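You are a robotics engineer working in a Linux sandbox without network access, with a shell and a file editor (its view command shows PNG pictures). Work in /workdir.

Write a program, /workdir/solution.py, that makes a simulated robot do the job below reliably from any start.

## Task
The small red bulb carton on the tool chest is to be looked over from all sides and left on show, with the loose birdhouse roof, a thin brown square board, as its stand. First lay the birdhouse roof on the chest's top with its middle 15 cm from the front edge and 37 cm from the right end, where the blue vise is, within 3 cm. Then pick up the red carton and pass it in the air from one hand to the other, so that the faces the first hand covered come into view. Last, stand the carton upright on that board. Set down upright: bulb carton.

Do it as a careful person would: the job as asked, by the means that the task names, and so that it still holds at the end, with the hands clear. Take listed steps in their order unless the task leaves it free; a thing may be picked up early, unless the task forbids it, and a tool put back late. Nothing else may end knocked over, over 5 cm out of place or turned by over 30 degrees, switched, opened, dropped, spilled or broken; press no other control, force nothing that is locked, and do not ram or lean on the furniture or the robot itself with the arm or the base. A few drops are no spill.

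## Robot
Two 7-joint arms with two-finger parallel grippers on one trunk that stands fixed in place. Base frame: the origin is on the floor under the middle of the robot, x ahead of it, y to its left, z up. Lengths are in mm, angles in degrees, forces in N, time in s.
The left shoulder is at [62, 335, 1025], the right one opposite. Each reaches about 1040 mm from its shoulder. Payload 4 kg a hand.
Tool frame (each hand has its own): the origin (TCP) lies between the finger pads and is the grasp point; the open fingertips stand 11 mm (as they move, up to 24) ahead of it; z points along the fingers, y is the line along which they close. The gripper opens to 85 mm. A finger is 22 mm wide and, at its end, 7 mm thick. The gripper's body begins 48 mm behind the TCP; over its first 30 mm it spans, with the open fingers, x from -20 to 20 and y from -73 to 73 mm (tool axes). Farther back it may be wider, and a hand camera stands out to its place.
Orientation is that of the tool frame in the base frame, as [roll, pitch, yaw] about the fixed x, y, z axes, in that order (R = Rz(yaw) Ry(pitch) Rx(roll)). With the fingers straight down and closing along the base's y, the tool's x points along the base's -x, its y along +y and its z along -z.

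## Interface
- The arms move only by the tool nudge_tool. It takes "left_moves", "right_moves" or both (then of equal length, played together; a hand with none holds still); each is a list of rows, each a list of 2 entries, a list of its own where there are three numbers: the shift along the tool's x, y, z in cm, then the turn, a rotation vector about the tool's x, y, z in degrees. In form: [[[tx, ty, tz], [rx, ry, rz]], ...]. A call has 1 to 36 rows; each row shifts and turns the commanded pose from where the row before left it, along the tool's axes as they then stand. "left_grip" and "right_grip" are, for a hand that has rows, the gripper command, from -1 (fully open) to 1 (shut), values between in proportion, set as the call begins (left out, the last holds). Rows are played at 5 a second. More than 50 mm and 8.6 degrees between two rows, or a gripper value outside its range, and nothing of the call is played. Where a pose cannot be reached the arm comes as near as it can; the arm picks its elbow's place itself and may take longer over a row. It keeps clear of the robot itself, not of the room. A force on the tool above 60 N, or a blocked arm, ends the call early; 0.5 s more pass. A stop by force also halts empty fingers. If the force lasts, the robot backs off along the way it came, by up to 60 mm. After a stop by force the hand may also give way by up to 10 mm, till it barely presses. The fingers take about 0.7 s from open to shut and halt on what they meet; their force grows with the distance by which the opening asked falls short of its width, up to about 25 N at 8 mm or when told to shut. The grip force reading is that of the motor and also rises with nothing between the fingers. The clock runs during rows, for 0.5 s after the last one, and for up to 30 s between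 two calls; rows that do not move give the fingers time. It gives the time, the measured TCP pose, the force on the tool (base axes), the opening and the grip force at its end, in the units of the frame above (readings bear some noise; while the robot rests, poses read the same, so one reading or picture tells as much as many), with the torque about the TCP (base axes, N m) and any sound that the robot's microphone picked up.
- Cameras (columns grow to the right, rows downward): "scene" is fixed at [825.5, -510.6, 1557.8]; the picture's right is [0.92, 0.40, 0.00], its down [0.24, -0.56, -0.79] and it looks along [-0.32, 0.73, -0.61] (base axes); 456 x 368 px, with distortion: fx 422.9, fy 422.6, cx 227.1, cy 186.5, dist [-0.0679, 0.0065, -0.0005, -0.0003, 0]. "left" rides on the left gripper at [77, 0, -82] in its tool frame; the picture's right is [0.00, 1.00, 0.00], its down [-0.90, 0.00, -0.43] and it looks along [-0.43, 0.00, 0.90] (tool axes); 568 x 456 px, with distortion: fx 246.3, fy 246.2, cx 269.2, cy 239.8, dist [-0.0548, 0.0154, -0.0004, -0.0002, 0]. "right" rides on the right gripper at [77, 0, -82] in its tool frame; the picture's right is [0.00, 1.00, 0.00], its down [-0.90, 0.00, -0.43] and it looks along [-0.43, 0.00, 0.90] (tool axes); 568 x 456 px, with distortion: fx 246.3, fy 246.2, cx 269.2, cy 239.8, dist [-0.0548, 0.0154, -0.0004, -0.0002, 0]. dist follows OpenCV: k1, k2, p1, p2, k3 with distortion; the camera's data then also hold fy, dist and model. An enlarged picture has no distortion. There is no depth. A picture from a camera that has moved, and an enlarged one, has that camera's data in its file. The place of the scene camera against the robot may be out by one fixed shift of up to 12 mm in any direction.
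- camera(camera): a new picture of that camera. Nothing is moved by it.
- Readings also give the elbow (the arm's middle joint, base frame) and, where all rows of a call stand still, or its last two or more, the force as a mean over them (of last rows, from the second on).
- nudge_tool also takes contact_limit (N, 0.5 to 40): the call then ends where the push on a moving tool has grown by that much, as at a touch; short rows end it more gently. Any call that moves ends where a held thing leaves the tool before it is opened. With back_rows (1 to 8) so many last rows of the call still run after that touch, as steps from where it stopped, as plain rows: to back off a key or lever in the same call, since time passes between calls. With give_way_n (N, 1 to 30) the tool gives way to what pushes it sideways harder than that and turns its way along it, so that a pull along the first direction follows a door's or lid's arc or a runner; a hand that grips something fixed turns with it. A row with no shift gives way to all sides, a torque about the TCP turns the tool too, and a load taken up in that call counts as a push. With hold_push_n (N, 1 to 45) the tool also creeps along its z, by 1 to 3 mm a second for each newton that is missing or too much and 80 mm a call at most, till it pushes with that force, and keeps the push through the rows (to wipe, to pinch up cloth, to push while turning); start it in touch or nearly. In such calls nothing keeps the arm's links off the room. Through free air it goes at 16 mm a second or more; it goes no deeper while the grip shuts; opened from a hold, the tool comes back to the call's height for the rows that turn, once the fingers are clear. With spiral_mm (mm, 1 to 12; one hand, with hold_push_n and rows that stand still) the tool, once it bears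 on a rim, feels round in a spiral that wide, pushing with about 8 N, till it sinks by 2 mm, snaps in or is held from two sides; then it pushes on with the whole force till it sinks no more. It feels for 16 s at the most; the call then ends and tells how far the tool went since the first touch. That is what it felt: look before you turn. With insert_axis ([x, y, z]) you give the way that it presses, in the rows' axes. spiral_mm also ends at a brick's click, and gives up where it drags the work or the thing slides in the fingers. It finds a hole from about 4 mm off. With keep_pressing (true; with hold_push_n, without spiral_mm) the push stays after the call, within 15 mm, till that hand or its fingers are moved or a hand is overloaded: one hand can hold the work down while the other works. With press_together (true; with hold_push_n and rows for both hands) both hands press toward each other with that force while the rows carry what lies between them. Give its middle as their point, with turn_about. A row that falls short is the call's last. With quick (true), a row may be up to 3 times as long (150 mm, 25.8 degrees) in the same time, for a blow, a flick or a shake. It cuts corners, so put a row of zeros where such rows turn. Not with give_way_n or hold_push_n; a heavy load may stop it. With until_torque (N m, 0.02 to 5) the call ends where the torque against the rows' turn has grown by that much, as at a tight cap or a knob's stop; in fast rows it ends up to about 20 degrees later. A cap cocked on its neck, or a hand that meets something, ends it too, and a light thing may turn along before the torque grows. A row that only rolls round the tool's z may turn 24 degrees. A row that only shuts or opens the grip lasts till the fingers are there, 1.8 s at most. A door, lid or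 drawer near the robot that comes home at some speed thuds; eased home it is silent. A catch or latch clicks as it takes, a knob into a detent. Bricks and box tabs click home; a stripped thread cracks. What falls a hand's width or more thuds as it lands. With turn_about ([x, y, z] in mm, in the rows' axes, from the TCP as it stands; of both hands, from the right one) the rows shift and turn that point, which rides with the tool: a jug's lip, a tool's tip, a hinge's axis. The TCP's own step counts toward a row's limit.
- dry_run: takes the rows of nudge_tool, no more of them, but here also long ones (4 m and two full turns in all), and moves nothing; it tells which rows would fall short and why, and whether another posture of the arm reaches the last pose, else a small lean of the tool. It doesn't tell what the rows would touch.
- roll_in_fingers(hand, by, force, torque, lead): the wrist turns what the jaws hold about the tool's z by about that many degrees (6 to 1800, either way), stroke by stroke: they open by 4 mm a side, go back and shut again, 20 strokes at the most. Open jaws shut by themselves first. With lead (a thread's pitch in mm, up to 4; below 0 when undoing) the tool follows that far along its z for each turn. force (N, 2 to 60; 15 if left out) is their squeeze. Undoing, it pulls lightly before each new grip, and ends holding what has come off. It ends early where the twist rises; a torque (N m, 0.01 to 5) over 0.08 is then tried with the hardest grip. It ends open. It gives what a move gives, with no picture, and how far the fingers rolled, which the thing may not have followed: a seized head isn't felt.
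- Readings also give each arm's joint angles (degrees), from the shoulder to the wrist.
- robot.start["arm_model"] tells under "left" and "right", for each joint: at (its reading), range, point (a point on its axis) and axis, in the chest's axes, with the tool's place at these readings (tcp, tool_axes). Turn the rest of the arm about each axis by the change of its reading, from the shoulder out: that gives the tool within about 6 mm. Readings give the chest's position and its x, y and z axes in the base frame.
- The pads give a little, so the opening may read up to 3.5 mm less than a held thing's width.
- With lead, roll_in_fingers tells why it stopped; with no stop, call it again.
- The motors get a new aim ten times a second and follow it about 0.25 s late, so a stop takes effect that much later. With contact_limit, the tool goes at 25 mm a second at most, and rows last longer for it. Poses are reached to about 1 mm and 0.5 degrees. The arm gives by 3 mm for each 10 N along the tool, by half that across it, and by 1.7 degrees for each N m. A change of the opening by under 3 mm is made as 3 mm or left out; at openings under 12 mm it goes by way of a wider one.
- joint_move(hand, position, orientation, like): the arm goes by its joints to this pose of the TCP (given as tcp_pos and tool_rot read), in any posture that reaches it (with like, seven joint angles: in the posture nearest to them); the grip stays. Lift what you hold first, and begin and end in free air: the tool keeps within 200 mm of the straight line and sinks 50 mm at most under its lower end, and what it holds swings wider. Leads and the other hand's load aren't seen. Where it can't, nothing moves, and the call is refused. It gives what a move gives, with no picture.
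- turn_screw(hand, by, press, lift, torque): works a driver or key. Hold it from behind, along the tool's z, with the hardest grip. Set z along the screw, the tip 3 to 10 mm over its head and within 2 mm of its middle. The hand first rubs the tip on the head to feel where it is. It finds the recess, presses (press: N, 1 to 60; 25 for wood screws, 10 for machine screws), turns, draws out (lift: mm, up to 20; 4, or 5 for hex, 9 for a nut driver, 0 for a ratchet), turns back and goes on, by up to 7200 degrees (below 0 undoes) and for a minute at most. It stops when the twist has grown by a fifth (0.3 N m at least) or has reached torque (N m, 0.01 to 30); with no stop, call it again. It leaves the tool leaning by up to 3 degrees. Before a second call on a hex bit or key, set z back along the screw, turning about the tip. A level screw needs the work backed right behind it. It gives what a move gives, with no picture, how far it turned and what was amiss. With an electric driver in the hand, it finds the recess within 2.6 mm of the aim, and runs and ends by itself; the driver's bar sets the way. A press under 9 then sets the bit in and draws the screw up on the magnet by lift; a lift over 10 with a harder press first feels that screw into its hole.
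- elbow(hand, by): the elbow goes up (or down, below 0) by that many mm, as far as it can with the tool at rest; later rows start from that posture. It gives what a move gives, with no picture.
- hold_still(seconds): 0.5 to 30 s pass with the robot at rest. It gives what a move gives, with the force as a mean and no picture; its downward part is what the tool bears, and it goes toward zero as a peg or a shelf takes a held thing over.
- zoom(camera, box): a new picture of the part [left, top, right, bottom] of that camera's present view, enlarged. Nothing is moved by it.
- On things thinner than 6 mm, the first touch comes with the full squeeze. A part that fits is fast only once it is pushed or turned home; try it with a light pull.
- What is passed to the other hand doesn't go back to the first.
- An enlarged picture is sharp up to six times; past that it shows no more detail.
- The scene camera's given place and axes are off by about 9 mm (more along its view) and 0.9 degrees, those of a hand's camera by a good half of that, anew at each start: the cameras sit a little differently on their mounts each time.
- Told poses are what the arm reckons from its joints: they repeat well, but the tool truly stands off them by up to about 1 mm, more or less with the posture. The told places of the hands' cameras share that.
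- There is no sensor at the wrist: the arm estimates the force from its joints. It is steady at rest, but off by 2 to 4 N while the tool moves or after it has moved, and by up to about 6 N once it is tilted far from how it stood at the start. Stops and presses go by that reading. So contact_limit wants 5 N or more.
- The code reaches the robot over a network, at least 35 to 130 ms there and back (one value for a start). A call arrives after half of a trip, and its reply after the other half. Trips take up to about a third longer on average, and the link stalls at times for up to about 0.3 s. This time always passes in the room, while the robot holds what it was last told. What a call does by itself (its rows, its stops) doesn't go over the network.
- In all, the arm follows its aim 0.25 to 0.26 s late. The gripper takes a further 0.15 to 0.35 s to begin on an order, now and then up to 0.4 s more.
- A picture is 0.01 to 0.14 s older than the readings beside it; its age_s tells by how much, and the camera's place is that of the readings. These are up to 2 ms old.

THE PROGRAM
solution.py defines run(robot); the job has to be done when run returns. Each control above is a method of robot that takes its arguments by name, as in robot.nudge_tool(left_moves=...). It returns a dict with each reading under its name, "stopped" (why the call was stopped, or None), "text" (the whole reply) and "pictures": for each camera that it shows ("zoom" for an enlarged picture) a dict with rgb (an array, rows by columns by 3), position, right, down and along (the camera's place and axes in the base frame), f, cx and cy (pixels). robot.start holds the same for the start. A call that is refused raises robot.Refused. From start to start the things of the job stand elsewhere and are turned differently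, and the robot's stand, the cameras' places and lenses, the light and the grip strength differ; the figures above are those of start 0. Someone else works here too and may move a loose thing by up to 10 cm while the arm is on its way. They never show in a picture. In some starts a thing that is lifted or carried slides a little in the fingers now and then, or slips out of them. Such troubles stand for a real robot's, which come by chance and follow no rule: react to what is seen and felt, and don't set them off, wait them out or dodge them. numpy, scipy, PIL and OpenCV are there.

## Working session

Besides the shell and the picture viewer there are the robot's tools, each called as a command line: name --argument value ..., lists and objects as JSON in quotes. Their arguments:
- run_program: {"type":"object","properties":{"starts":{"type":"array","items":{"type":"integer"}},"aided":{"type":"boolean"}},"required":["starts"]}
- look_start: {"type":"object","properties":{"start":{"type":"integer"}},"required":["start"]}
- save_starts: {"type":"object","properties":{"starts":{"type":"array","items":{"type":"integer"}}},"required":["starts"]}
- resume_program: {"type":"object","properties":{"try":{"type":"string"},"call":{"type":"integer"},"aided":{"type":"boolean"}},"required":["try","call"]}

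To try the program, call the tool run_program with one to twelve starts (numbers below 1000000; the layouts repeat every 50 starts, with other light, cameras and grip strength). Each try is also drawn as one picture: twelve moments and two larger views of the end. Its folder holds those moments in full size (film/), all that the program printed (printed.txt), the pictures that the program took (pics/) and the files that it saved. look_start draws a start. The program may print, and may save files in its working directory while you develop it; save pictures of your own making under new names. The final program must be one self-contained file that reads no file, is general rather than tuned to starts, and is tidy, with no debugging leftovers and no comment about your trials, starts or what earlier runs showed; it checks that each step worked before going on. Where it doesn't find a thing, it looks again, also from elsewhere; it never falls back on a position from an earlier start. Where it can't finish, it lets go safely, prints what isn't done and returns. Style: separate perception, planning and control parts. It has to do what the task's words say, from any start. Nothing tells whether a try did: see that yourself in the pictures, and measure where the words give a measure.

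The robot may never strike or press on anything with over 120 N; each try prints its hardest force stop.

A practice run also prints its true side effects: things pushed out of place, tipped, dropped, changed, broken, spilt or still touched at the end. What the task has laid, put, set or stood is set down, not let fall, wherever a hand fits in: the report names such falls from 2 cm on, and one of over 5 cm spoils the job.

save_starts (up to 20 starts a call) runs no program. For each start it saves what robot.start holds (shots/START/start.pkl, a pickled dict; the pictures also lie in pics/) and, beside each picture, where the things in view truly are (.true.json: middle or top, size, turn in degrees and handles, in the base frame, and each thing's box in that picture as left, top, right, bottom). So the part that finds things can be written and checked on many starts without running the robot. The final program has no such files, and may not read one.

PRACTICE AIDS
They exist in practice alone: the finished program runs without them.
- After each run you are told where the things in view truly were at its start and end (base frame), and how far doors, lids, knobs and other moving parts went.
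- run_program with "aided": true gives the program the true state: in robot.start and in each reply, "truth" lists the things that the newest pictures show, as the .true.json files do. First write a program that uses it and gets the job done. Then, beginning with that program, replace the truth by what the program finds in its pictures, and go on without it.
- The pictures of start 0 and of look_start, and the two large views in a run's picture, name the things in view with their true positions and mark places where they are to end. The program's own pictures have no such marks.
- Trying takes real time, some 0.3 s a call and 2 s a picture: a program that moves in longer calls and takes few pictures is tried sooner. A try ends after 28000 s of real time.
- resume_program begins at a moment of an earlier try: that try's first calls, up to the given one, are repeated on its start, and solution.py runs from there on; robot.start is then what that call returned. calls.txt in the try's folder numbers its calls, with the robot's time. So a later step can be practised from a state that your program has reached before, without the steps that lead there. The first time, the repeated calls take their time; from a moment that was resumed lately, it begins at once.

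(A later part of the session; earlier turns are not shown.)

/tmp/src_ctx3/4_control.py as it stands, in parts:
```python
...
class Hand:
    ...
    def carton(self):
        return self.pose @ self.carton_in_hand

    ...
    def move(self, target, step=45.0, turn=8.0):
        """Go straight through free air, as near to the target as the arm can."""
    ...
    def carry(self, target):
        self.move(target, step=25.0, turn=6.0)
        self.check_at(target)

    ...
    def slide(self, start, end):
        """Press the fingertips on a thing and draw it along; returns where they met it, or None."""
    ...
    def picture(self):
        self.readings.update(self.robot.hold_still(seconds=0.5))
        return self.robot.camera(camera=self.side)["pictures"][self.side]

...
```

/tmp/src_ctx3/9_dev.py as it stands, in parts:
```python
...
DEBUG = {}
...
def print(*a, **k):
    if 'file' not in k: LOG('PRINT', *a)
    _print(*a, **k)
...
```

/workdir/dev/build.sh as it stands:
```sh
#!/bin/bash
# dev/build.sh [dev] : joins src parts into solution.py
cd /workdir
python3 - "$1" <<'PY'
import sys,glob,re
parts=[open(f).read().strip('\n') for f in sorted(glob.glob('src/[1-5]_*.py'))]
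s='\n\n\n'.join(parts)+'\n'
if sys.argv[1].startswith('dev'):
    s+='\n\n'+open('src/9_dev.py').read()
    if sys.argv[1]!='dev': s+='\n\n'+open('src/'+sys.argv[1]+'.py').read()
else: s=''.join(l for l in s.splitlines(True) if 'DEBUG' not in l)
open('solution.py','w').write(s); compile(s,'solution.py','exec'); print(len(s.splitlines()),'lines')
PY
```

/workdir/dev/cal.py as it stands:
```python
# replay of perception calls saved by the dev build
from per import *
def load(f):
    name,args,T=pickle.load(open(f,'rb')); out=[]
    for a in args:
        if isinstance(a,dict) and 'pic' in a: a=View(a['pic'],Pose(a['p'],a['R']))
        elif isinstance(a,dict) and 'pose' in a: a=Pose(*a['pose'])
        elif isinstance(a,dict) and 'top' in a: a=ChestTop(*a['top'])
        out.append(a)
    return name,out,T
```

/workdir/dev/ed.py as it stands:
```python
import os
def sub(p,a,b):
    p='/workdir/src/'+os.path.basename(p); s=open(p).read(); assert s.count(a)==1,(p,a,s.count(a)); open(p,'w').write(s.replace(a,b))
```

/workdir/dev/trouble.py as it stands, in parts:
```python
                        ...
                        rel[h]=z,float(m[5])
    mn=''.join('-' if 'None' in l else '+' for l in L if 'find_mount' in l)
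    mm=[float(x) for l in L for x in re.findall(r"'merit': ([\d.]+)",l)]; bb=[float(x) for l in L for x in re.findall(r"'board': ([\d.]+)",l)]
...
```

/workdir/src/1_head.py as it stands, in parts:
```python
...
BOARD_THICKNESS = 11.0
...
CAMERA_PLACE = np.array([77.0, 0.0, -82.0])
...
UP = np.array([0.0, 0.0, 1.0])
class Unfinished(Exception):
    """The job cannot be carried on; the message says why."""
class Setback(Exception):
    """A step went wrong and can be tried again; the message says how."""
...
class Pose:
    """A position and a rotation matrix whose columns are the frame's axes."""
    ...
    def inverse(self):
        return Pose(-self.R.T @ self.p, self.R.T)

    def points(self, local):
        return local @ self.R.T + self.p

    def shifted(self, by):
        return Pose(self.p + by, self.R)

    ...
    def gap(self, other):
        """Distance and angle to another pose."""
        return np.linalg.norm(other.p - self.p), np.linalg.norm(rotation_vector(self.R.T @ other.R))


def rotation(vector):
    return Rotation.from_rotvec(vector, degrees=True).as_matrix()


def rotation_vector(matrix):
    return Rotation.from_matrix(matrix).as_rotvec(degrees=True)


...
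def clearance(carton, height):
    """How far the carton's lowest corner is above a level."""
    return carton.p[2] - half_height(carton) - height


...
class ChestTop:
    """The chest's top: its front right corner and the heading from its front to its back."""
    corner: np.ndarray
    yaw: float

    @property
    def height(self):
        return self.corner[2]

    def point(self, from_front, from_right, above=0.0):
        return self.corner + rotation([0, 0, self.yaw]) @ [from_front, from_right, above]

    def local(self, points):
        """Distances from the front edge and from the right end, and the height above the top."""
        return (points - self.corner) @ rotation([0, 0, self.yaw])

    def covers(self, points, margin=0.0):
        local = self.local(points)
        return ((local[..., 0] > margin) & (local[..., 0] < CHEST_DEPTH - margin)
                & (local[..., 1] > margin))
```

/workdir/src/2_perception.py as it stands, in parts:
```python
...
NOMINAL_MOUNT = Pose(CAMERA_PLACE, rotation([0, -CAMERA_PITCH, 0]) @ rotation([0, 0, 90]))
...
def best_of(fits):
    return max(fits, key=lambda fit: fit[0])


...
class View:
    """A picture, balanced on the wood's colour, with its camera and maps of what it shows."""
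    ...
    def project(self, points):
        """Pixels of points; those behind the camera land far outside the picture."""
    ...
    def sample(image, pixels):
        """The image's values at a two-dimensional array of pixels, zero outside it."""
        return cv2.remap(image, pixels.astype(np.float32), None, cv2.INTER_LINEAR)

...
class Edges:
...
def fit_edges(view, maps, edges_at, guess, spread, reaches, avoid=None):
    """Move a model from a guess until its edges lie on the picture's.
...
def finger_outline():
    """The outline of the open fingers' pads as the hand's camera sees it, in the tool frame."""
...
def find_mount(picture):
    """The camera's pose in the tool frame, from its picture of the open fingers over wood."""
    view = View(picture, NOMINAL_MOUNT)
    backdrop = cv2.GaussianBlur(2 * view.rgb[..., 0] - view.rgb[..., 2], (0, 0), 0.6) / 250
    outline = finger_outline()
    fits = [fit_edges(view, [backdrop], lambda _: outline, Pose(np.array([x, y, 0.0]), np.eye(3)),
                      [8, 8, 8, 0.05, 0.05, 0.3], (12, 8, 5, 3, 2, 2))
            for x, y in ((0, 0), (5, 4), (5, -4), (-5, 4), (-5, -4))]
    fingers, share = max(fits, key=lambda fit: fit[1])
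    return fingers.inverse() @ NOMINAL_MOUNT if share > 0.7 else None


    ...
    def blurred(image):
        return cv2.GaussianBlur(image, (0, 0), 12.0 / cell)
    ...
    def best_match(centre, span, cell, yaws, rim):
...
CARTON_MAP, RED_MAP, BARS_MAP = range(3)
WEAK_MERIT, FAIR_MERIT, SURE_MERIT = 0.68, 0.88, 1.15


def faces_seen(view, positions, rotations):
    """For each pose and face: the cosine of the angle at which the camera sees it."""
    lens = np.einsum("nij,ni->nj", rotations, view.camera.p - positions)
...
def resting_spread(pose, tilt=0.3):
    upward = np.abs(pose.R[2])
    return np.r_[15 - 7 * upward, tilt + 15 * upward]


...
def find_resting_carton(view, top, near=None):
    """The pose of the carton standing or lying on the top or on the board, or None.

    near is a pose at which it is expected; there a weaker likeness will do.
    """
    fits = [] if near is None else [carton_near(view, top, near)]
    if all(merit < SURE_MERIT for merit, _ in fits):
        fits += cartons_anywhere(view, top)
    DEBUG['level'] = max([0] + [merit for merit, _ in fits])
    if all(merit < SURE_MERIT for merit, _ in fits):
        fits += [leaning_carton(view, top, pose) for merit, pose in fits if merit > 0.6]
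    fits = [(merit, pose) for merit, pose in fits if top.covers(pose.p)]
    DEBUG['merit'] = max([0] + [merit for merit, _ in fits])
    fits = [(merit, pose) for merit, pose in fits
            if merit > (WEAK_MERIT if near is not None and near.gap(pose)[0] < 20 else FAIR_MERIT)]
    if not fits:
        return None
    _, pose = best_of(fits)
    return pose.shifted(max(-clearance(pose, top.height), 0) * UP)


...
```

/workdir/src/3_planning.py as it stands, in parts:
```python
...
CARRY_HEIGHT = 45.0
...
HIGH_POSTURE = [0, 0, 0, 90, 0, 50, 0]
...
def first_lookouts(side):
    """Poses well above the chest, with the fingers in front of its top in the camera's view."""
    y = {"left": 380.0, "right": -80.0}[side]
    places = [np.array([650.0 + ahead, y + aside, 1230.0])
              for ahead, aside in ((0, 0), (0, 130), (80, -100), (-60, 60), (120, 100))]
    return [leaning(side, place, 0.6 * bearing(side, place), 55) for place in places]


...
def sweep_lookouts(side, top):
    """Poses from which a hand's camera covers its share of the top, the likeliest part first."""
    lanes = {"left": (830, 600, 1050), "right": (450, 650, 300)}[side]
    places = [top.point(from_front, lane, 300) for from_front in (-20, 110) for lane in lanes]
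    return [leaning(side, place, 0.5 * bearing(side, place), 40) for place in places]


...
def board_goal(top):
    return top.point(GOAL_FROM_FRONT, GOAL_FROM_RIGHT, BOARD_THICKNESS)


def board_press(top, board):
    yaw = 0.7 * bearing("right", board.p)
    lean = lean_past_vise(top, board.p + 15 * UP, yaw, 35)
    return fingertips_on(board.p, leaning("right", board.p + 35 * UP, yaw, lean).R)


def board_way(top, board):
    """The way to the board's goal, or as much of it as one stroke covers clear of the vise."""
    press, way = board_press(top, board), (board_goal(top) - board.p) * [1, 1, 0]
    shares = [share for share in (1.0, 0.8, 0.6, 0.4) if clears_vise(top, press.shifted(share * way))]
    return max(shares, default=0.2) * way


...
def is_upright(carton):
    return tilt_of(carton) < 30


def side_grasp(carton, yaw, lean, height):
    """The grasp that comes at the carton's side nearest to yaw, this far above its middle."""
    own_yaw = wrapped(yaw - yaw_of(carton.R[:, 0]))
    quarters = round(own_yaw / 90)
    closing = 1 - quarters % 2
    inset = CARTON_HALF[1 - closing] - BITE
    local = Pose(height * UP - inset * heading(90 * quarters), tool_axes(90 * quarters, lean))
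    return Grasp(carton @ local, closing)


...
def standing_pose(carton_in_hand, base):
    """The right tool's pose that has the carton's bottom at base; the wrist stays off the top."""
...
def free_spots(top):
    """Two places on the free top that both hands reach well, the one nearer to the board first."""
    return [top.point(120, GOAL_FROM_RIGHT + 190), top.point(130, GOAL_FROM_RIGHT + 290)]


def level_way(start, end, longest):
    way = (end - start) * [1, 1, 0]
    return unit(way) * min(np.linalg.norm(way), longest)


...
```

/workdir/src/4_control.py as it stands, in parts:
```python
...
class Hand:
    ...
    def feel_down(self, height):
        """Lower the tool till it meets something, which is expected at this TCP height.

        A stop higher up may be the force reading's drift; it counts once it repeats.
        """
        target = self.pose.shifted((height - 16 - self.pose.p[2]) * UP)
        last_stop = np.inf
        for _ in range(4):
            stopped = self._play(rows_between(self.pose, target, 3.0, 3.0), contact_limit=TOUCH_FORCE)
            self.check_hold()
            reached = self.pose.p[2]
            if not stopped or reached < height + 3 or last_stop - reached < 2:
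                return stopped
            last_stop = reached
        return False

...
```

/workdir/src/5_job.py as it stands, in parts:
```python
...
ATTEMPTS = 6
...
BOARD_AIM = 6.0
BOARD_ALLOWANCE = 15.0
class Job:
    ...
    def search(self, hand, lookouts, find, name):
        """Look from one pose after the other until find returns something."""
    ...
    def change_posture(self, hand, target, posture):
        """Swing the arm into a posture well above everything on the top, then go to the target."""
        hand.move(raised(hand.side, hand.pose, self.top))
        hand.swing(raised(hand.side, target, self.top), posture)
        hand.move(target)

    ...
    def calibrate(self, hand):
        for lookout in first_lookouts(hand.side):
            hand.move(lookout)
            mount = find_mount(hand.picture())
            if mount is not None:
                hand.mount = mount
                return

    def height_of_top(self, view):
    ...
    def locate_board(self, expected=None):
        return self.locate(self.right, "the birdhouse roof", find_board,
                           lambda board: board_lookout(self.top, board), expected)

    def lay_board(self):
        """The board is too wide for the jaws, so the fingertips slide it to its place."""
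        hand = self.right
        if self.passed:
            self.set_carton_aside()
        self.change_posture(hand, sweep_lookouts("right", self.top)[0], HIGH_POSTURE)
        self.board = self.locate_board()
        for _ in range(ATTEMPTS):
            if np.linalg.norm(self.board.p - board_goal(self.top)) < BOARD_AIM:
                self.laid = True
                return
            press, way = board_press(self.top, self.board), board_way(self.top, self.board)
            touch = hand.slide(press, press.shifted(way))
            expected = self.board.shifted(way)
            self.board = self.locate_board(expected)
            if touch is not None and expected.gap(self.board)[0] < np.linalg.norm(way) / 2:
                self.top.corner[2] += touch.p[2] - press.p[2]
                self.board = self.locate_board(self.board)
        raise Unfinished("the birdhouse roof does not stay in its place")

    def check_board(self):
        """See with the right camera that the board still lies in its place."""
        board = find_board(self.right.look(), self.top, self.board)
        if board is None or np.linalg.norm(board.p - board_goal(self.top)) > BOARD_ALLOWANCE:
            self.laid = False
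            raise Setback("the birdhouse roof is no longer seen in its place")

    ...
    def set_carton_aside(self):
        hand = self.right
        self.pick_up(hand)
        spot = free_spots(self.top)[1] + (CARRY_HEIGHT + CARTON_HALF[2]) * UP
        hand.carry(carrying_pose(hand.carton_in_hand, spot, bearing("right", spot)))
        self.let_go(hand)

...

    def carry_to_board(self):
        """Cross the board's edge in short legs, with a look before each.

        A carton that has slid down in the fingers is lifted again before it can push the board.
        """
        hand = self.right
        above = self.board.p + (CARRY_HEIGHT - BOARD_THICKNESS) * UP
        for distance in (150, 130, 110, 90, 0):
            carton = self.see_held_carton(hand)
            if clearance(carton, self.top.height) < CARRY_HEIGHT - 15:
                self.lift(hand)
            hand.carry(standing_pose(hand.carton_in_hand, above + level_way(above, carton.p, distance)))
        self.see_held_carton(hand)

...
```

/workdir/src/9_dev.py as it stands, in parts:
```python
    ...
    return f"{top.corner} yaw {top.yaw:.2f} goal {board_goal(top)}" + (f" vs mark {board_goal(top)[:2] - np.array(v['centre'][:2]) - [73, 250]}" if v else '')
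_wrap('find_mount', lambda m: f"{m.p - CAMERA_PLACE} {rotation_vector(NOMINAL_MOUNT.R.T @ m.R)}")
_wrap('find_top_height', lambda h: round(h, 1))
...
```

```bash
cd /workdir; awk 'length>104{print FNR": "$0}' solution.py; sed -n 1,48p solution.py; sed -n '/^def best_carton/,/^def find_held_carton/p' solution.py
```

```text
292:             step = np.linalg.solve(weighted @ slopes + stiffness, weighted @ offsets - stiffness @ change)
409:     return np.clip(shade - blurred(shade * valid) / np.maximum(blurred(valid), 1e-3), -0.045, 0.045) * valid
440:             power = np.maximum(cv2.matchTemplate(valid, pattern ** 2, cv2.TM_CCORR), np.sum(pattern ** 2) / 2)
451:     matches = [best_match(middle, 18, 1.5, yaw + np.arange(-6, 6.1, 1.5), rim=-3) for middle, yaw in guesses]
564:                                 guess, spread_at(guess), (reach, reach, reach * 0.7, 4, 3, 2, 2), view.dark)
589:              for x in (-10, 0, 10) for y in (-10, 0, 10) for turn in (-12, 0, 12) for yaw in range(0, 360, 45)]
870:     end = start + level_way(start, max(free_spots(top), key=lambda spot: np.linalg.norm(spot - start)), 120)
1314:         hand.carry(standing_pose(hand.carton_in_hand, self.board.p + (CARRY_HEIGHT - BOARD_THICKNESS) * UP))
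1331:         if carton is None or not is_upright(carton) or np.linalg.norm((carton.p - self.board.p)[:2]) > 25:
"""Lay the birdhouse roof in its place, pass the bulb carton from hand to hand, stand it on the roof.

Lengths are in mm, angles in degrees and poses in the base frame, unless said otherwise.
The parts, in order: geometry, perception, planning, control and the job itself.
"""
import itertools
from contextlib import suppress
from dataclasses import dataclass

import cv2
import numpy as np
from scipy.spatial.transform import Rotation

# The things. The carton's axes run across its printed face, from its front to its back, and up.
BOARD_SIDE = 140.0
BOARD_THICKNESS = 11.0
CARTON_SIZE = np.array([70.0, 50.0, 110.0])
CARTON_HALF = CARTON_SIZE / 2
CHEST_DEPTH = 470.0

# The end of the vise's handle: from the top's front edge, from its right end, and above it.
VISE_HANDLE = (-40.0, 275.0, 130.0)

# The board's place. The wooden top juts out past the chest's right end, so the board is aimed
# 1 cm beyond the 37 cm asked for when measured from the wood; 3 cm are allowed.
GOAL_FROM_FRONT = 150.0
GOAL_FROM_RIGHT = 380.0

# The robot.
SHOULDER = {"left": np.array([62.0, 335.0, 1025.0]), "right": np.array([62.0, -335.0, 1025.0])}
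WRIST_BEHIND_TCP = 310.0
ROOM_AROUND_HAND = 85.0
FULL_OPENING = 85.0
FINGERTIP_AHEAD = 11.0
FINGER_HALF_WIDTH = 11.0
FINGER_THICKNESS = 7.0
CAMERA_PLACE = np.array([77.0, 0.0, -82.0])
CAMERA_PITCH = 25.45

UP = np.array([0.0, 0.0, 1.0])


class Unfinished(Exception):
    """The job cannot be carried on; the message says why."""


class Setback(Exception):
    """A step went wrong and can be tried again; the message says how."""
def best_carton(view, top, poses, spread_at, likeliest=()):
    """Refine the likeliest poses and the most promising of the others: (merit, pose)."""
    scores = carton_scores(view, top, poses)
    guesses = list(likeliest)
    for index in np.argsort(-scores)[:80]:
        if len(guesses) < 5 and not any(max(poses[index].gap(other)) < 14 for other in guesses):
            guesses.append(poses[index])
    scale = view.focal[0] / np.linalg.norm(guesses[0].p - view.camera.p)
    bars = cv2.morphologyEx(view.red, cv2.MORPH_CLOSE, np.ones((2 * round(2.2 * scale) + 1,) * 2))
    reach = max(4.0, 6 * scale)
    fits = []
    for guess in guesses:
        pose, share = fit_edges(view, (view.carton, view.red, bars), lambda at: carton_edges(view, at),
                                guess, spread_at(guess), (reach, reach, reach * 0.7, 4, 3, 2, 2), view.dark)
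        fits.append((carton_scores(view, top, [pose])[0] + 0.6 * share if share > 0.25 else 0.0, pose))
    return best_of(fits)


STANCES = [(np.eye(3), 180), (rotation([90, 0, 0]), 360), (rotation([0, 90, 0]), 360)]


def red_spots(view, top):
    """Pixels in the middle of the largest red patches above the chest's top."""
    patches = cv2.dilate((view.red > 0.35).astype(np.uint8), np.ones((9, 9)))
    _, _, stats, middles = cv2.connectedComponentsWithStats(patches)
    order = 1 + np.argsort(-stats[1:, cv2.CC_STAT_AREA])
    return [middles[i] for i in order if stats[i, cv2.CC_STAT_AREA] > 200
            and top.covers(view.on_level(middles[i], top.height + 60)[0], -40)][:3]


def resting_spread(pose, tilt=0.3):
    upward = np.abs(pose.R[2])
    return np.r_[15 - 7 * upward, tilt + 15 * upward]


def leaning_carton(view, top, level):
    """The best fit, less a handicap, for a carton near a level pose but up on the board's edge."""
    poses = [Pose(level.p + [x, y, 0], rotation([0, 0, turn]) @ rotation(9 * heading(yaw)) @ level.R)
             for x in (-10, 0, 10) for y in (-10, 0, 10) for turn in (-12, 0, 12) for yaw in range(0, 360, 45)]
    poses = [pose.shifted(-clearance(pose, top.height) * UP) for pose in poses]
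    merit, pose = best_carton(view, top, poses, lambda pose: resting_spread(pose, tilt=5.0))
    return merit - 0.1, pose


def carton_near(view, top, near):
    steps = np.arange(-24.0, 25.0, 12.0)
    poses = [Pose(near.p + [x, y, 0], rotation([0, 0, yaw]) @ near.R)
             for x in steps for y in steps for yaw in (-15, 0, 15)]
    return best_carton(view, top, poses, resting_spread, [near])


def carton_at_spot(view, top, spot, stance, turns):
    steps = np.arange(-48.0, 49.0, 12.0)
    half = np.abs(stance[2]) @ CARTON_HALF
    middle = view.on_level(spot, top.height + 1.4 * half)[0] - 0.4 * half * UP
    rotations = [rotation([0, 0, yaw]) @ stance for yaw in range(0, turns, 15)]
    poses = [Pose(middle + [x, y, 0], R) for x in steps for y in steps for R in rotations]
    return best_carton(view, top, poses, resting_spread)


def cartons_anywhere(view, top):
    """The best fit at any red patch, for each way in which the carton can rest on a level."""
    spots = red_spots(view, top)
    return [best_of([carton_at_spot(view, top, spot, *stance) for spot in spots])
            for stance in STANCES if spots]


def find_resting_carton(view, top, near=None):
    """The pose of the carton standing or lying on the top or on the board, or None.

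    near is a pose at which it is expected; there a weaker likeness will do.
    """
    fits = [] if near is None else [carton_near(view, top, near)]
    if all(merit < SURE_MERIT for merit, _ in fits):
        fits += cartons_anywhere(view, top)
    if all(merit < SURE_MERIT for merit, _ in fits):
        fits += [leaning_carton(view, top, pose) for merit, pose in fits if merit > 0.6]
    fits = [(merit, pose) for merit, pose in fits if top.covers(pose.p)]
    fits = [(merit, pose) for merit, pose in fits
            if merit > (WEAK_MERIT if near is not None and near.gap(pose)[0] < 20 else FAIR_MERIT)]
    if not fits:
        return None
    _, pose = best_of(fits)
    return pose.shifted(max(-clearance(pose, top.height), 0) * UP)


def find_held_carton(view, top, expected, closing):
```

```bash
cd /workdir; python3 - <<'E'
import sys; sys.path.insert(0,'dev')
from ed import sub
H,P,L,C,J=('1_head.py','2_perception.py','3_planning.py','4_control.py','5_job.py')
sub(P,'''            step = np.linalg.solve(weighted @ slopes + stiffness, weighted @ offsets - stiffness @ change)
''','''            pull = weighted @ offsets - stiffness @ change
            step = np.linalg.solve(weighted @ slopes + stiffness, pull)
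''')
sub(P,'''    return np.clip(shade - blurred(shade * valid) / np.maximum(blurred(valid), 1e-3), -0.045, 0.045) * valid
''','''    mean = blurred(shade * valid) / np.maximum(blurred(valid), 1e-3)
    return np.clip(shade - mean, -0.045, 0.045) * valid
''')
sub(P,'''            power = np.maximum(cv2.matchTemplate(valid, pattern ** 2, cv2.TM_CCORR), np.sum(pattern ** 2) / 2)
''','''            squares = pattern ** 2
            power = np.maximum(cv2.matchTemplate(valid, squares, cv2.TM_CCORR), squares.sum() / 2)
''')
sub(P,'''    matches = [best_match(middle, 18, 1.5, yaw + np.arange(-6, 6.1, 1.5), rim=-3) for middle, yaw in guesses]
    score, middle, yaw = best_of(matches)
''','''    score, middle, yaw = best_of([best_match(middle, 18, 1.5, yaw + np.arange(-6, 6.1, 1.5), rim=-3)
                                  for middle, yaw in guesses])
''')
sub(P,'''    reach = max(4.0, 6 * scale)
''','''    widest = max(4.0, 6 * scale)
    reaches = (widest, widest, 0.7 * widest, 4, 3, 2, 2)
''')
sub(P,'''spread_at(guess), (reach, reach, reach * 0.7, 4, 3, 2, 2), view.dark)''','''spread_at(guess), reaches, view.dark)''')
sub(P,'''             for x in (-10, 0, 10) for y in (-10, 0, 10) for turn in (-12, 0, 12) for yaw in range(0, 360, 45)]
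''','''             for x in (-10, 0, 10) for y in (-10, 0, 10)
             for turn in (-12, 0, 12) for yaw in range(0, 360, 45)]
''')
sub(P,'''STANCES = [(np.eye(3), 180), (rotation([90, 0, 0]), 360), (rotation([0, 90, 0]), 360)]


def red_spots''','''def red_spots''')
sub(P,'''WEAK_MERIT, FAIR_MERIT, SURE_MERIT = 0.68, 0.88, 1.15
''','''WEAK_MERIT, FAIR_MERIT, SURE_MERIT = 0.68, 0.88, 1.15

# Upright, on its face and on its side, each with the turn after which it looks the same again.
STANCES = [(np.eye(3), 180), (rotation([90, 0, 0]), 360), (rotation([0, 90, 0]), 360)]
''')
sub(P,'''def resting_spread(pose, tilt=0.3):
''','''def resting_spread(pose, tilt=0.3):
    """A resting carton may shift and turn on its level, but hardly rise or tilt."""
''')
sub(P,'''    fits = [(merit, pose) for merit, pose in fits if top.covers(pose.p)]
    DEBUG['merit'] = max([0] + [merit for merit, _ in fits])
    fits = [(merit, pose) for merit, pose in fits
            if merit > (WEAK_MERIT if near is not None and near.gap(pose)[0] < 20 else FAIR_MERIT)]
    if not fits:
        return None
    _, pose = best_of(fits)
    return pose.shifted(max(-clearance(pose, top.height), 0) * UP)
''','''    DEBUG['merit'] = max([0] + [merit for merit, _ in fits])
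    for merit, pose in sorted(fits, key=lambda fit: -fit[0]):
        as_expected = near is not None and near.gap(pose)[0] < 20
        if merit > (WEAK_MERIT if as_expected else FAIR_MERIT) and top.covers(pose.p):
            return pose.shifted(max(-clearance(pose, top.height), 0) * UP)
    return None
''')
sub(L,'''    end = start + level_way(start, max(free_spots(top), key=lambda spot: np.linalg.norm(spot - start)), 120)
''','''    farther_spot = max(free_spots(top), key=lambda spot: np.linalg.norm(spot - start))
    end = start + level_way(start, farther_spot, 120)
''')
sub(J,'''    def carry_to_board(self):''','''    @property
    def above_board(self):
        return self.board.p + (CARRY_HEIGHT - BOARD_THICKNESS) * UP

    def carry_to_board(self):''')
sub(J,'''        above = self.board.p + (CARRY_HEIGHT - BOARD_THICKNESS) * UP
''','')
sub(J,'''            hand.carry(standing_pose(hand.carton_in_hand, above + level_way(above, carton.p, distance)))
''','''            base = self.above_board + level_way(self.above_board, carton.p, distance)
            hand.carry(standing_pose(hand.carton_in_hand, base))
''')
sub(J,'''hand.carry(standing_pose(hand.carton_in_hand, self.board.p + (CARRY_HEIGHT - BOARD_THICKNESS) * UP))''','''hand.carry(standing_pose(hand.carton_in_hand, self.above_board))''')
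sub(J,'''        if carton is None or not is_upright(carton) or np.linalg.norm((carton.p - self.board.p)[:2]) > 25:
''','''        if carton is None or not stands_on(carton, self.board):
''')
sub(L,'''def side_grasp(''','''def stands_on(carton, board):
    return is_upright(carton) and np.linalg.norm((carton.p - board.p)[:2]) < 25


def side_grasp(''')
E
dev/build.sh; awk 'length>104{print FNR": "$0}' solution.py; grep -c DEBUG solution.py; sed -n '/^class Job/,$p' solution.py | sed -n '1,75p'
```

```text
1358 lines
0
class Job:
    """The steps of the job, each checked by sight or touch and taken up again after a setback."""

    def __init__(self, robot):
        readings = dict(robot.start)
        self.left, self.right = Hand(robot, "left", readings), Hand(robot, "right", readings)
        self.top = self.board = None
        self.laid = self.passed = self.stood = False

    def steps_left(self):
        steps = [(self.top is not None, "finding the chest's top", self.survey),
                 (self.laid, "laying the birdhouse roof in its place", self.lay_board),
                 (self.passed, "passing the carton from hand to hand", self.pass_carton),
                 (self.stood, "standing the carton on the birdhouse roof", self.stand_carton)]
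        return [(name, step) for done, name, step in steps if not done]

    def carry_out(self):
        for setbacks in range(MOST_SETBACKS):
            try:
                if setbacks:
                    self.let_go(self.right)
                    self.let_go(self.left)
                while self.steps_left():
                    _, step = self.steps_left()[0]
                    step()
                return
            except Setback as setback:
                print(f"Setback: {setback}.")
        raise Unfinished("there were too many setbacks")

    def search(self, hand, lookouts, find, name):
        """Look from one pose after the other until find returns something."""
        for lookout in lookouts:
            hand.move(lookout)
            found = find(hand.look())
            if found is not None:
                return found
        raise Unfinished(f"{name} was not found")

    def locate(self, hand, name, find, lookout, expected=None):
        """Find a thing on the top, and follow it up till a look from close by confirms its place."""
        sweep = iter(2 * sweep_lookouts(hand.side, self.top))
        for _ in range(ATTEMPTS):
            if expected is None:
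                expected = self.search(hand, sweep, lambda view: find(view, self.top), name)
            hand.move(lookout(expected))
            seen = find(hand.look(), self.top, near=expected)
            if seen is not None and expected.gap(seen)[0] < 25:
                return seen
            expected = seen
        raise Unfinished(f"{name} was not seen from close by")

    def let_go(self, hand):
        """Set down what the hand holds, open it and draw it back from the work."""
        if hand.holding:
            with suppress(Setback):
                hand.feel_down(hand.pose.p[2] - clearance(hand.carton, self.top.height))
        hand.release()
        if self.top is not None and hand.pose.p[2] < self.top.height + 160:
            hand.move(hand.pose.backed(80), step=20.0)
            hand.move(raised(hand.side, hand.pose, self.top))

    def change_posture(self, hand, target, posture):
        """Swing the arm into a posture well above everything on the top, then go to the target."""
        hand.move(raised(hand.side, hand.pose, self.top))
        hand.swing(raised(hand.side, target, self.top), posture)
        hand.move(target)

    # Getting to know the place

    def survey(self):
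        for hand in (self.left, self.right):
            hand.release()
            hand.swing(first_lookouts(hand.side)[0], HIGH_POSTURE)
            self.calibrate(hand)
```

```bash
cd /workdir; dev/build.sh dev
```

```text
1435 lines
```

run_program --starts '[52]' --aided true

```text
start 52: the program ran to its end; ended at 143 s after 91 calls; force stops 0; side effects: none; picture: runs/026_start52/film.png
truly, at the start (base frame, mm): birdhouse roof middle [706.0, 119.0, 935.0], turned -16.0 degrees; tool chest top top [805.0, 480.0, 930.0], turned -90.0 degrees; bulb box middle [951.0, 419.0, 985.0], turned 150.0 degrees; bench vise screw middle [540.0, -355.0, 1003.0], turned to 3780.0 degrees (shut 0.0, open 7200.0); bench vise jaw middle [647.0, -380.0, 1009.0], slid to 42.0 (shut 0.0, open 80.0); tool chest key middle [582.0, 350.0, 879.0], turned to -0.0 degrees (shut 0.0, open 90.0)
truly, at the end (base frame, mm): birdhouse roof middle [724.0, -132.0, 935.0], turned -16.0 degrees; tool chest top top [805.0, 480.0, 930.0], turned -90.0 degrees; bulb box middle [951.0, 419.0, 985.0], turned 150.0 degrees; bench vise screw middle [540.0, -355.0, 1003.0], turned to 3780.0 degrees (shut 0.0, open 7200.0); bench vise jaw middle [647.0, -380.0, 1009.0], slid to 42.0 (shut 0.0, open 80.0); tool chest key middle [582.0, 350.0, 879.0], turned to -0.0 degrees (shut 0.0, open 90.0); top wide chest drawer middle [753.0, 353.0, 810.0], slid to 0.0 (shut 0.0, open 340.0)
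truly, parts that move: bench vise screw turns from 0 (shut) to 7200 (open) degrees: 3780 at the start, 3780 to 3780 on the way, 3780 at the end; bench vise jaw slides from 0 (shut) to 80 (open) mm: 42 at the start, 42 to 42 on the way, 42 at the end; tool chest key turns from 0 (shut) to 90 (open) degrees: -0 at the start, -0 to -0 on the way, -0 at the end; top wide chest drawer slides from 0 (shut) to 340 (open) mm: 0 at the start, 0 to 0 on the way, 0 at the end; jar carousel drum turns from 0 (shut) to 360 (open) degrees: -0 at the start, -0 to -0 on the way, -0 at the end; power station switch turns from 0 (shut) to 50 (open) degrees: 50 at the start, 50 to 50 on the way, 50 at the end; fourth wide chest drawer slides from 0 (shut) to 340 (open) mm: 0 at the start, 0 to 0 on the way, 0 at the end; tool chest door turns from 0 (shut) to 100 (open) degrees: 0 at the start, 0 to 0 on the way, 0 at the end
Stopped: the birdhouse roof does not stay in its place. Not done: laying the birdhouse roof in its place; passing the carton from hand to hand; standing the carton on the birdhouse roof.
```

```bash
cd /workdir; grep -E "find_|STOP|hold_push|TRUTH" runs/026_start52/log.txt | cut -c1-150 | head -48
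```

```text
[  0    0.0]    TRUTH birdhouse roof [706.0, 119.0, 935.0] -16.0 0
[  0    0.0]    TRUTH bulb box [951.0, 419.0, 985.0] 150.0 0
[  3    8.8]   > find_mount [ 2.5  7.7 -1.8] [-0.  -0.   0.1] {} 0.0s
[  6   19.8]   > find_mount None {} 0.0s
[  9   22.4]   > find_mount None {} 0.0s
[ 12   25.6]   > find_mount None {} 0.0s
[ 15   28.7]   > find_mount None {} 0.0s
[ 18   31.7]   > find_mount None {} 0.0s
[ 24   37.7]   > find_top_height 942.4 {} 0.1s
[ 27   41.2]   > find_top [ 563.1 -521.9  942.4] yaw -0.03 goal [ 713.3 -142.   953.4] vs mark [ -6.7 -12. ] {} 0.1s
[ 31   46.9]   > find_board [695.8 116.  953.4] err [-10.2  -3.   12.4] yaw -0.5 tilt 0.0/0 {'board': 0.95} 0.3s
[ 34   50.4]   > find_board [695.9 114.3 953.4] err [-10.1  -4.7  12.4] yaw -0.5 tilt 0.0/0 {'board': 0.89} 0.3s
[ 40   60.4]   > find_board [699.3 117.  953.4] err [-6.7 -2.  12.4] yaw -0.5 tilt 0.0/0 {'board': 0.88} 0.3s
[ 43   64.7]   > find_board [696.3 114.  953.4] err [-9.7 -5.  12.4] yaw -0.5 tilt 0.0/0 {'board': 0.89} 0.3s
[ 46   71.4]    TRUTH birdhouse roof [705.0, 119.0, 935.0] -16.0 0
[ 49   75.3]   > find_board [699.3 116.1 953.4] err [-5.7 -2.9 12.4] yaw -0.5 tilt 0.0/0 {'board': 0.88} 0.4s
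[ 52   79.7]   > find_board [695.9 112.9 953.4] err [-9.1 -6.1 12.4] yaw -0.5 tilt 0.0/0 {'board': 0.9} 0.3s
[ 58   89.1]   > find_board [697.8 118.4 953.4] err [-7.2 -0.6 12.4] yaw -0.5 tilt 0.0/0 {'board': 0.88} 0.3s
[ 61   92.7]   > find_board [695.9 112.7 953.4] err [-9.1 -6.3 12.4] yaw -0.5 tilt 0.0/0 {'board': 0.89} 0.4s
[ 67  103.5]   > find_board [697.8 118.7 953.4] err [-7.2 -0.3 12.4] yaw -0.5 tilt 0.0/0 {'board': 0.88} 0.4s
[ 70  107.0]   > find_board [695.9 112.5 953.4] err [-9.1 -6.5 12.4] yaw -0.5 tilt 0.0/0 {'board': 0.89} 0.4s
[ 73  114.1]    TRUTH birdhouse roof [705.0, 118.0, 935.0] -16.0 0
[ 76  118.1]   > find_board [697.8 117.  953.4] err [-7.2 -1.  12.4] yaw -0.5 tilt 0.0/0 {'board': 0.87} 0.4s
[ 79  122.4]   > find_board [694.8 112.5 953.4] err [-10.2  -5.5  12.4] yaw -0.5 tilt 0.0/0 {'board': 0.9} 0.4s
[ 81  128.5] nudge r 14 {'contact_limit': 6.0} [696.5 114.6 956. ] yaw 25 lean 35 op 85.1 0.2 F [-0.3  0.7  2.6] j [ 31  48 -14  62  29  39 -31] STOP 
[ 82  133.6] nudge r 22 {'hold_push_n': 8.0} [ 716.5 -137.1  955.8] yaw 24 lean 36 op 85.5 0.7 F [1.  4.4 7.1] j [ -3  38 -27  86  23  25  -8]   
[ 82  133.6]    TRUTH birdhouse roof [724.0, -132.0, 935.0] -16.0 0
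[ 86  137.1]   > find_board [ 714.3 -136.8  953.4] err [-9.7 -4.8 12.4] yaw -0.5 tilt 0.0/0 {'board': 0.88} 0.4s
[ 89  139.5]   > find_board [ 717.3 -135.3  940.7] err [-6.7 -3.3 -0.3] yaw -0.5 tilt 0.0/0 {'board': 0.77} 0.4s
```

```bash
cd /workdir/dev; cat > t_mnt.py <<'E'
from cal import *
def fit(pic):
    view = View(pic, NOMINAL_MOUNT)
    backdrop = cv2.GaussianBlur(2 * view.rgb[..., 0] - view.rgb[..., 2], (0, 0), 0.6) / 250
    outline = finger_outline()
    fits = [fit_edges(view, [backdrop], lambda _: outline, Pose(np.array([x, y, 0.0]), np.eye(3)),
                      [8, 8, 8, 0.05, 0.05, 0.3], (12, 8, 5, 3, 2, 2))
            for x, y in ((0, 0), (5, 4), (5, -4), (-5, 4), (-5, -4))]
    return view,outline,fits
if __name__=='__main__':
    ims=[]
    for f in sorted(glob.glob('../runs/026_start52/c*_find_mount.pkl'))[1:5]:
        n,a,T=load(f); view,o,fits=fit(a[0]); print([(p.p.round(1).tolist(),round(float(s),2)) for p,s in fits])
        im=np.clip(view.rgb,0,255).astype(np.uint8).copy(); p,s=max(fits,key=lambda x:x[1])
        for q in view.project(p.points(o.points)): im[int(round(q[1])),int(round(q[0]))]=(0,255,0)
        for q in view.project(o.points): im[int(round(q[1])),int(round(q[0]))]=(0,100,255)
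        ims.append(im[150:420])
    cv2.imwrite('../pics/t.png',np.vstack([np.hstack(ims[:2]),np.hstack(ims[2:])])[...,::-1])
E
python3 t_mnt.py
```

```text
[([0.7, -2.0, -0.0], 0.3), ([5.8, 0.6, -0.0], 0.14), ([0.7, -2.0, -0.0], 0.3), ([-12.0, 3.9, -8.5], 0.44), ([0.7, -2.0, -0.0], 0.3)]
[([0.6, -2.0, -0.0], 0.3), ([5.7, 0.6, -0.0], 0.14), ([0.6, -2.0, -0.0], 0.3), ([-12.0, 3.9, -8.4], 0.44), ([0.6, -2.0, -0.0], 0.3)]
[([0.7, -2.0, -0.0], 0.27), ([6.7, 1.1, -0.0], 0.12), ([0.7, -2.0, -0.0], 0.27), ([-16.3, 4.4, -7.6], 0.22), ([0.6, -2.0, -0.0], 0.27)]
[([2.3, -2.8, -0.0], 0.17), ([7.5, -0.1, -0.0], 0.06), ([5.1, -4.1, -0.0], 0.14), ([-12.2, 4.0, -8.3], 0.44), ([2.1, -2.7, -0.0], 0.17)]
```

View /workdir/pics/t.png

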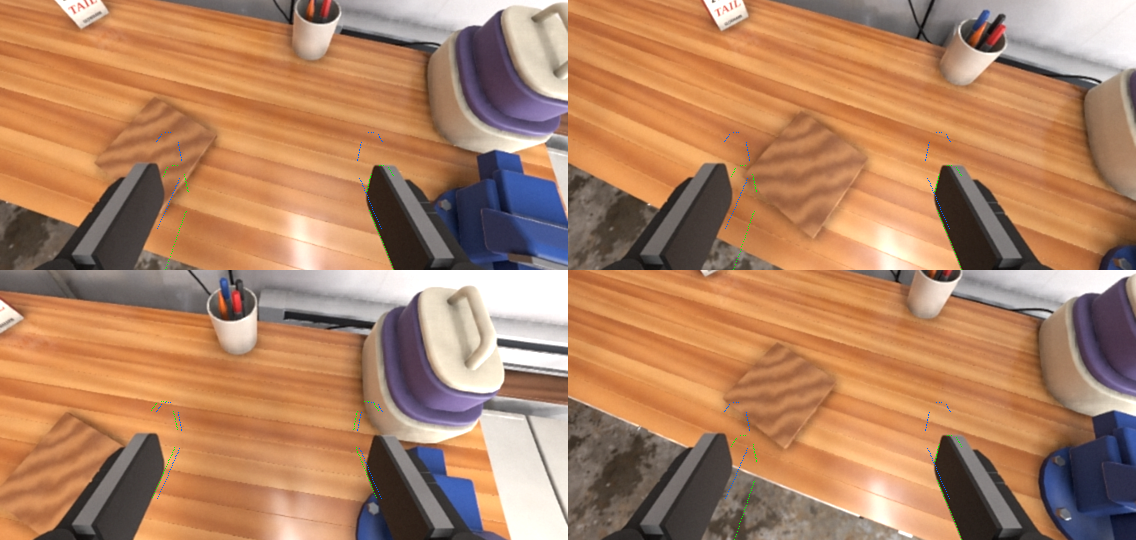

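```bash
cd /workdir; python3 - <<'E'
import sys; sys.path.insert(0,'dev')
from ed import sub
sub('2_perception.py','''    fits = [fit_edges(view, [backdrop], lambda _: outline, Pose(np.array([x, y, 0.0]), np.eye(3)),
                      [8, 8, 8, 0.05, 0.05, 0.3], (12, 8, 5, 3, 2, 2))
            for x, y in ((0, 0), (5, 4), (5, -4), (-5, 4), (-5, -4))]
    fingers, share = max(fits, key=lambda fit: fit[1])
''','''    shifts = np.array(list(itertools.product(np.arange(-28.0, 29.0, 2.0), repeat=3)))
    outside, inside = (view.sample(backdrop, view.project(shifts[:, None] + probes[::3]))
                       for probes in (outline.points - 2 * outline.across,
                                      outline.points + 2 * outline.across))
    contrast = np.minimum(outside - inside, 0.5).mean(axis=1)
    fits = [fit_edges(view, [backdrop], lambda _: outline, Pose(shifts[index], np.eye(3)),
                      [8, 8, 8, 0.05, 0.05, 0.3], (8, 5, 3, 2, 2))
            for index in np.argsort(-contrast)[:5]]
    fingers, share = max(fits, key=lambda fit: fit[1])
    DEBUG['share'] = share
''')
E
cd dev; cat > t_mnt.py <<'E'
import os; os.environ['OMP_NUM_THREADS']=os.environ['OPENBLAS_NUM_THREADS']='1'
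from cal import *
import multiprocessing as mp, re
cv2.setNumThreads(1)
def one(f):
    n,a,T=load(f); t0=time.process_time(); m=find_mount(a[0]); dt=time.process_time()-t0
    c=int(f.split('/c')[-1][:3]); l=[l for l in open(os.path.dirname(f)+'/log.txt') if l.startswith('[%3d'%c) and 'find_mount' in l][0]
    o=re.search(r'find_mount \[([^\]]*)\]',l); o=np.array(o[1].split(),float) if o else None
    return f.split('runs/')[1][:17],DEBUG['share'],None if m is None else m.p-CAMERA_PLACE,o,dt
seen={}
for d in sorted(glob.glob('/workdir/runs/0[12]*_start*')):
    if glob.glob(d+'/c*_find_mount.pkl'): seen[d.split('start')[1]]=d
fs=sorted(sum((glob.glob(d+'/c*_find_mount.pkl') for d in seen.values()),[]))
with mp.Pool(os.cpu_count()) as p: rows=p.map(one,fs)
ok=[r for r in rows if r[2] is not None]
print(len(rows),'found',len(ok),'old',sum(r[3] is not None for r in rows),'share',np.percentile([r[1] for r in ok],[0,10,50]).round(2).tolist(),'time',np.mean([r[4] for r in rows]))
M=np.array([r[2] for r in ok]); print('sd',M.std(0),'max',np.abs(M).max(0))
for r in rows:
    if r[2] is None or r[3] is None or np.abs(r[2]-r[3]).max()>0.6: print(r[0],'%.2f'%r[1],r[2],r[3])
E
python3 t_mnt.py
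```

```text
72 found 65 old 61 share [0.71, 0.83, 0.91] time 0.13681779218055556
sd [3.6 3.3 7.3] max [ 9.3  8.6 18.6]
017_start11/c006_ 0.60 None None
017_start9/c006_f 0.62 None None
020_start14/c006_ 0.58 None None
021_start7/c006_f 0.66 None None
024_start0/c006_f 0.67 None None
025_start19/c006_ 0.93 [ 3.5  5.3 -1.5] [ 3.5  5.1 -0.6]
025_start25/c006_ 0.58 None None
026_start52/c006_ 0.84 [-0.6  1.6 18.4] None
026_start52/c009_ 0.80 [-0.6  1.6 18.5] None
026_start52/c012_ 0.68 None None
026_start52/c015_ 0.71 [-0.4  1.6 18.5] None
026_start52/c018_ 0.91 [-0.6  1.7 18.6] None
```

```bash
cd /workdir; python3 - <<'E'
import sys; sys.path.insert(0,'dev')
from ed import sub
H,P,L,C,J=('1_head.py','2_perception.py','3_planning.py','4_control.py','5_job.py')
sub(P,'''    """The camera's pose in the tool frame, from its picture of the open fingers over wood."""
''','''    """From the camera's picture of the open fingers over wood: (merit, its pose in the tool frame)."""
''')
sub(P,'''    DEBUG['share'] = share
    return fingers.inverse() @ NOMINAL_MOUNT if share > 0.7 else None
''','''    return share, fingers.inverse() @ NOMINAL_MOUNT
''')
sub(J,'''        for lookout in first_lookouts(hand.side):
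            hand.move(lookout)
            mount = find_mount(hand.picture())
            if mount is not None:
                hand.mount = mount
                return
''','''        """Find how the hand's camera truly sits; if no fit is fair, its told place has to do."""
        fits = [(0.5, NOMINAL_MOUNT)]
        for lookout in first_lookouts(hand.side):
            hand.move(lookout)
            fits.append(find_mount(hand.picture()))
            merit, hand.mount = best_of(fits)
            if merit > 0.75:
                return
''')
sub(J,'''        hand = self.right
        if self.passed:
            self.set_carton_aside()
        self.change_posture(hand, sweep_lookouts("right", self.top)[0], HIGH_POSTURE)
        self.board = self.locate_board()
        for _ in range(ATTEMPTS):
            if np.linalg.norm(self.board.p - board_goal(self.top)) < BOARD_AIM:
                self.laid = True
                return
            press, way = board_press(self.top, self.board), board_way(self.top, self.board)
            touch = hand.slide(press, press.shifted(way))
            expected = self.board.shifted(way)
            self.board = self.locate_board(expected)
            if touch is not None and expected.gap(self.board)[0] < np.linalg.norm(way) / 2:
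                self.top.corner[2] += touch.p[2] - press.p[2]
                self.board = self.locate_board(self.board)
        raise Unfinished("the birdhouse roof does not stay in its place")
''','''        if self.passed:
            self.set_carton_aside()
        self.change_posture(self.right, sweep_lookouts("right", self.top)[0], HIGH_POSTURE)
        self.board = self.locate_board()
        for _ in range(ATTEMPTS):
            if board_miss(self.top, self.board) > BOARD_AIM:
                self.stroke_board()
        if board_miss(self.top, self.board) > BOARD_ALLOWANCE:
            raise Setback("the birdhouse roof has not reached its place")
        self.laid = True

    def stroke_board(self):
        """Slide the board once; if it came along, the touch tells the top's height more exactly."""
        press, way = board_press(self.top, self.board), board_way(self.top, self.board)
        touch = self.right.slide(press, press.shifted(way))
        expected = self.board.shifted(way)
        self.board = self.locate_board(expected)
        if touch is not None and expected.gap(self.board)[0] < np.linalg.norm(way) / 2:
            self.top.corner[2] += touch.p[2] - press.p[2]
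            self.board = self.locate_board(self.board)
''')
sub(J,'np.linalg.norm(board.p - board_goal(self.top)) > BOARD_ALLOWANCE','board_miss(self.top, board) > BOARD_ALLOWANCE')
sub(L,'''def board_press(top, board):''','''def board_miss(top, board):
    return np.linalg.norm(board.p - board_goal(top))


def board_press(top, board):''')
sub(C,'(height - 16 - self.pose.p[2])','(height - 30 - self.pose.p[2])')
sub('9_dev.py','''lambda m: f"{m.p - CAMERA_PLACE} {rotation_vector(NOMINAL_MOUNT.R.T @ m.R)}")''','''lambda m: f"{m[1].p - CAMERA_PLACE} share {m[0]:.2f}")''')
E
sed -i "s/mn=''.join('-' if 'None' in l else '+' for l in L if 'find_mount' in l)/mn=' '.join(re.sub(r' +',' ',l.split('find_mount')[1].split('{')[0].replace('share','')) for l in L if 'find_mount' in l)/" dev/trouble.py
dev/build.sh dev; cd dev; python3 - <<'E'
from cal import *
for d in ('017_start11','017_start9','020_start14','021_start7','024_start0','025_start25','026_start52'):
    print(d,[(round(float(m[0]),2),(m[1].p-CAMERA_PLACE).round(1).tolist()) for f in sorted(glob.glob(f'../runs/{d}/c*_find_mount.pkl'))[1:4] for m in [find_mount(load(f)[1][0])]])
E
```

```text
1449 lines
017_start11 [(0.6, [1.8, -2.3, 6.0]), (0.89, [1.8, -2.4, 5.9])]
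017_start9 [(0.62, [-6.9, -1.7, 5.8]), (0.92, [-7.2, -1.7, 5.7])]
020_start14 [(0.58, [2.3, 0.2, 7.2]), (0.88, [1.0, -0.6, 5.6])]
021_start7 [(0.66, [-4.5, -0.4, 4.0]), (0.92, [-4.7, -0.4, 4.0])]
024_start0 [(0.67, [1.1, -1.8, -4.3]), (0.93, [0.2, -1.9, -3.9])]
025_start25 [(0.58, [-15.3, -10.2, 15.7]), (0.92, [4.0, -1.7, -4.3])]
026_start52 [(0.84, [-0.6, 1.6, 18.4]), (0.8, [-0.6, 1.6, 18.5]), (0.68, [-1.0, 1.6, 18.5])]
```

run_program --starts '[52]' --aided true

```text
start 52: the program ran to its end; ended at 148 s after 103 calls; force stops 0; side effects: none; picture: runs/027_start52/film.png
truly, at the start (base frame, mm): birdhouse roof middle [706.0, 119.0, 935.0], turned -16.0 degrees; tool chest top top [805.0, 480.0, 930.0], turned -90.0 degrees; bulb box middle [951.0, 419.0, 985.0], turned 150.0 degrees; bench vise screw middle [540.0, -355.0, 1003.0], turned to 3780.0 degrees (shut 0.0, open 7200.0); bench vise jaw middle [647.0, -380.0, 1009.0], slid to 42.0 (shut 0.0, open 80.0); tool chest key middle [582.0, 350.0, 879.0], turned to -0.0 degrees (shut 0.0, open 90.0)
truly, at the end (base frame, mm): birdhouse roof middle [720.0, -135.0, 935.0], turned -17.0 degrees; tool chest top top [805.0, 480.0, 930.0], turned -90.0 degrees; bulb box middle [721.0, -139.0, 996.0], turned 90.0 degrees; bench vise jaw middle [647.0, -380.0, 1009.0], slid to 42.0 (shut 0.0, open 80.0); marker middle [973.0, -96.0, 1000.0], turned -34.0 degrees; pencil middle [973.0, -72.0, 1000.0], turned -32.0 degrees; pen cup middle [985.0, -84.0, 980.0], turned 0.0 degrees; marker middle [997.0, -96.0, 1000.0], turned -85.0 degrees; marker middle [997.0, -72.0, 1000.0], turned -22.0 degrees; yard tool battery middle [938.0, -395.0, 1074.0], turned 0.0 degrees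; big battery charger middle [938.0, -395.0, 975.0], turned 0.0 degrees
truly, parts that move: bench vise screw turns from 0 (shut) to 7200 (open) degrees: 3780 at the start, 3780 to 3780 on the way, 3780 at the end; bench vise jaw slides from 0 (shut) to 80 (open) mm: 42 at the start, 42 to 42 on the way, 42 at the end; tool chest key turns from 0 (shut) to 90 (open) degrees: -0 at the start, -0 to -0 on the way, -0 at the end; top wide chest drawer slides from 0 (shut) to 340 (open) mm: 0 at the start, 0 to 0 on the way, 0 at the end; tool chest door turns from 0 (shut) to 100 (open) degrees: 0 at the start, 0 to 0 on the way, 0 at the end; fourth wide chest drawer slides from 0 (shut) to 340 (open) mm: 0 at the start, 0 to 0 on the way, 0 at the end; power station switch turns from 0 (shut) to 50 (open) degrees: 50 at the start, 50 to 50 on the way, 50 at the end
Done: the carton stands on the birdhouse roof.
```

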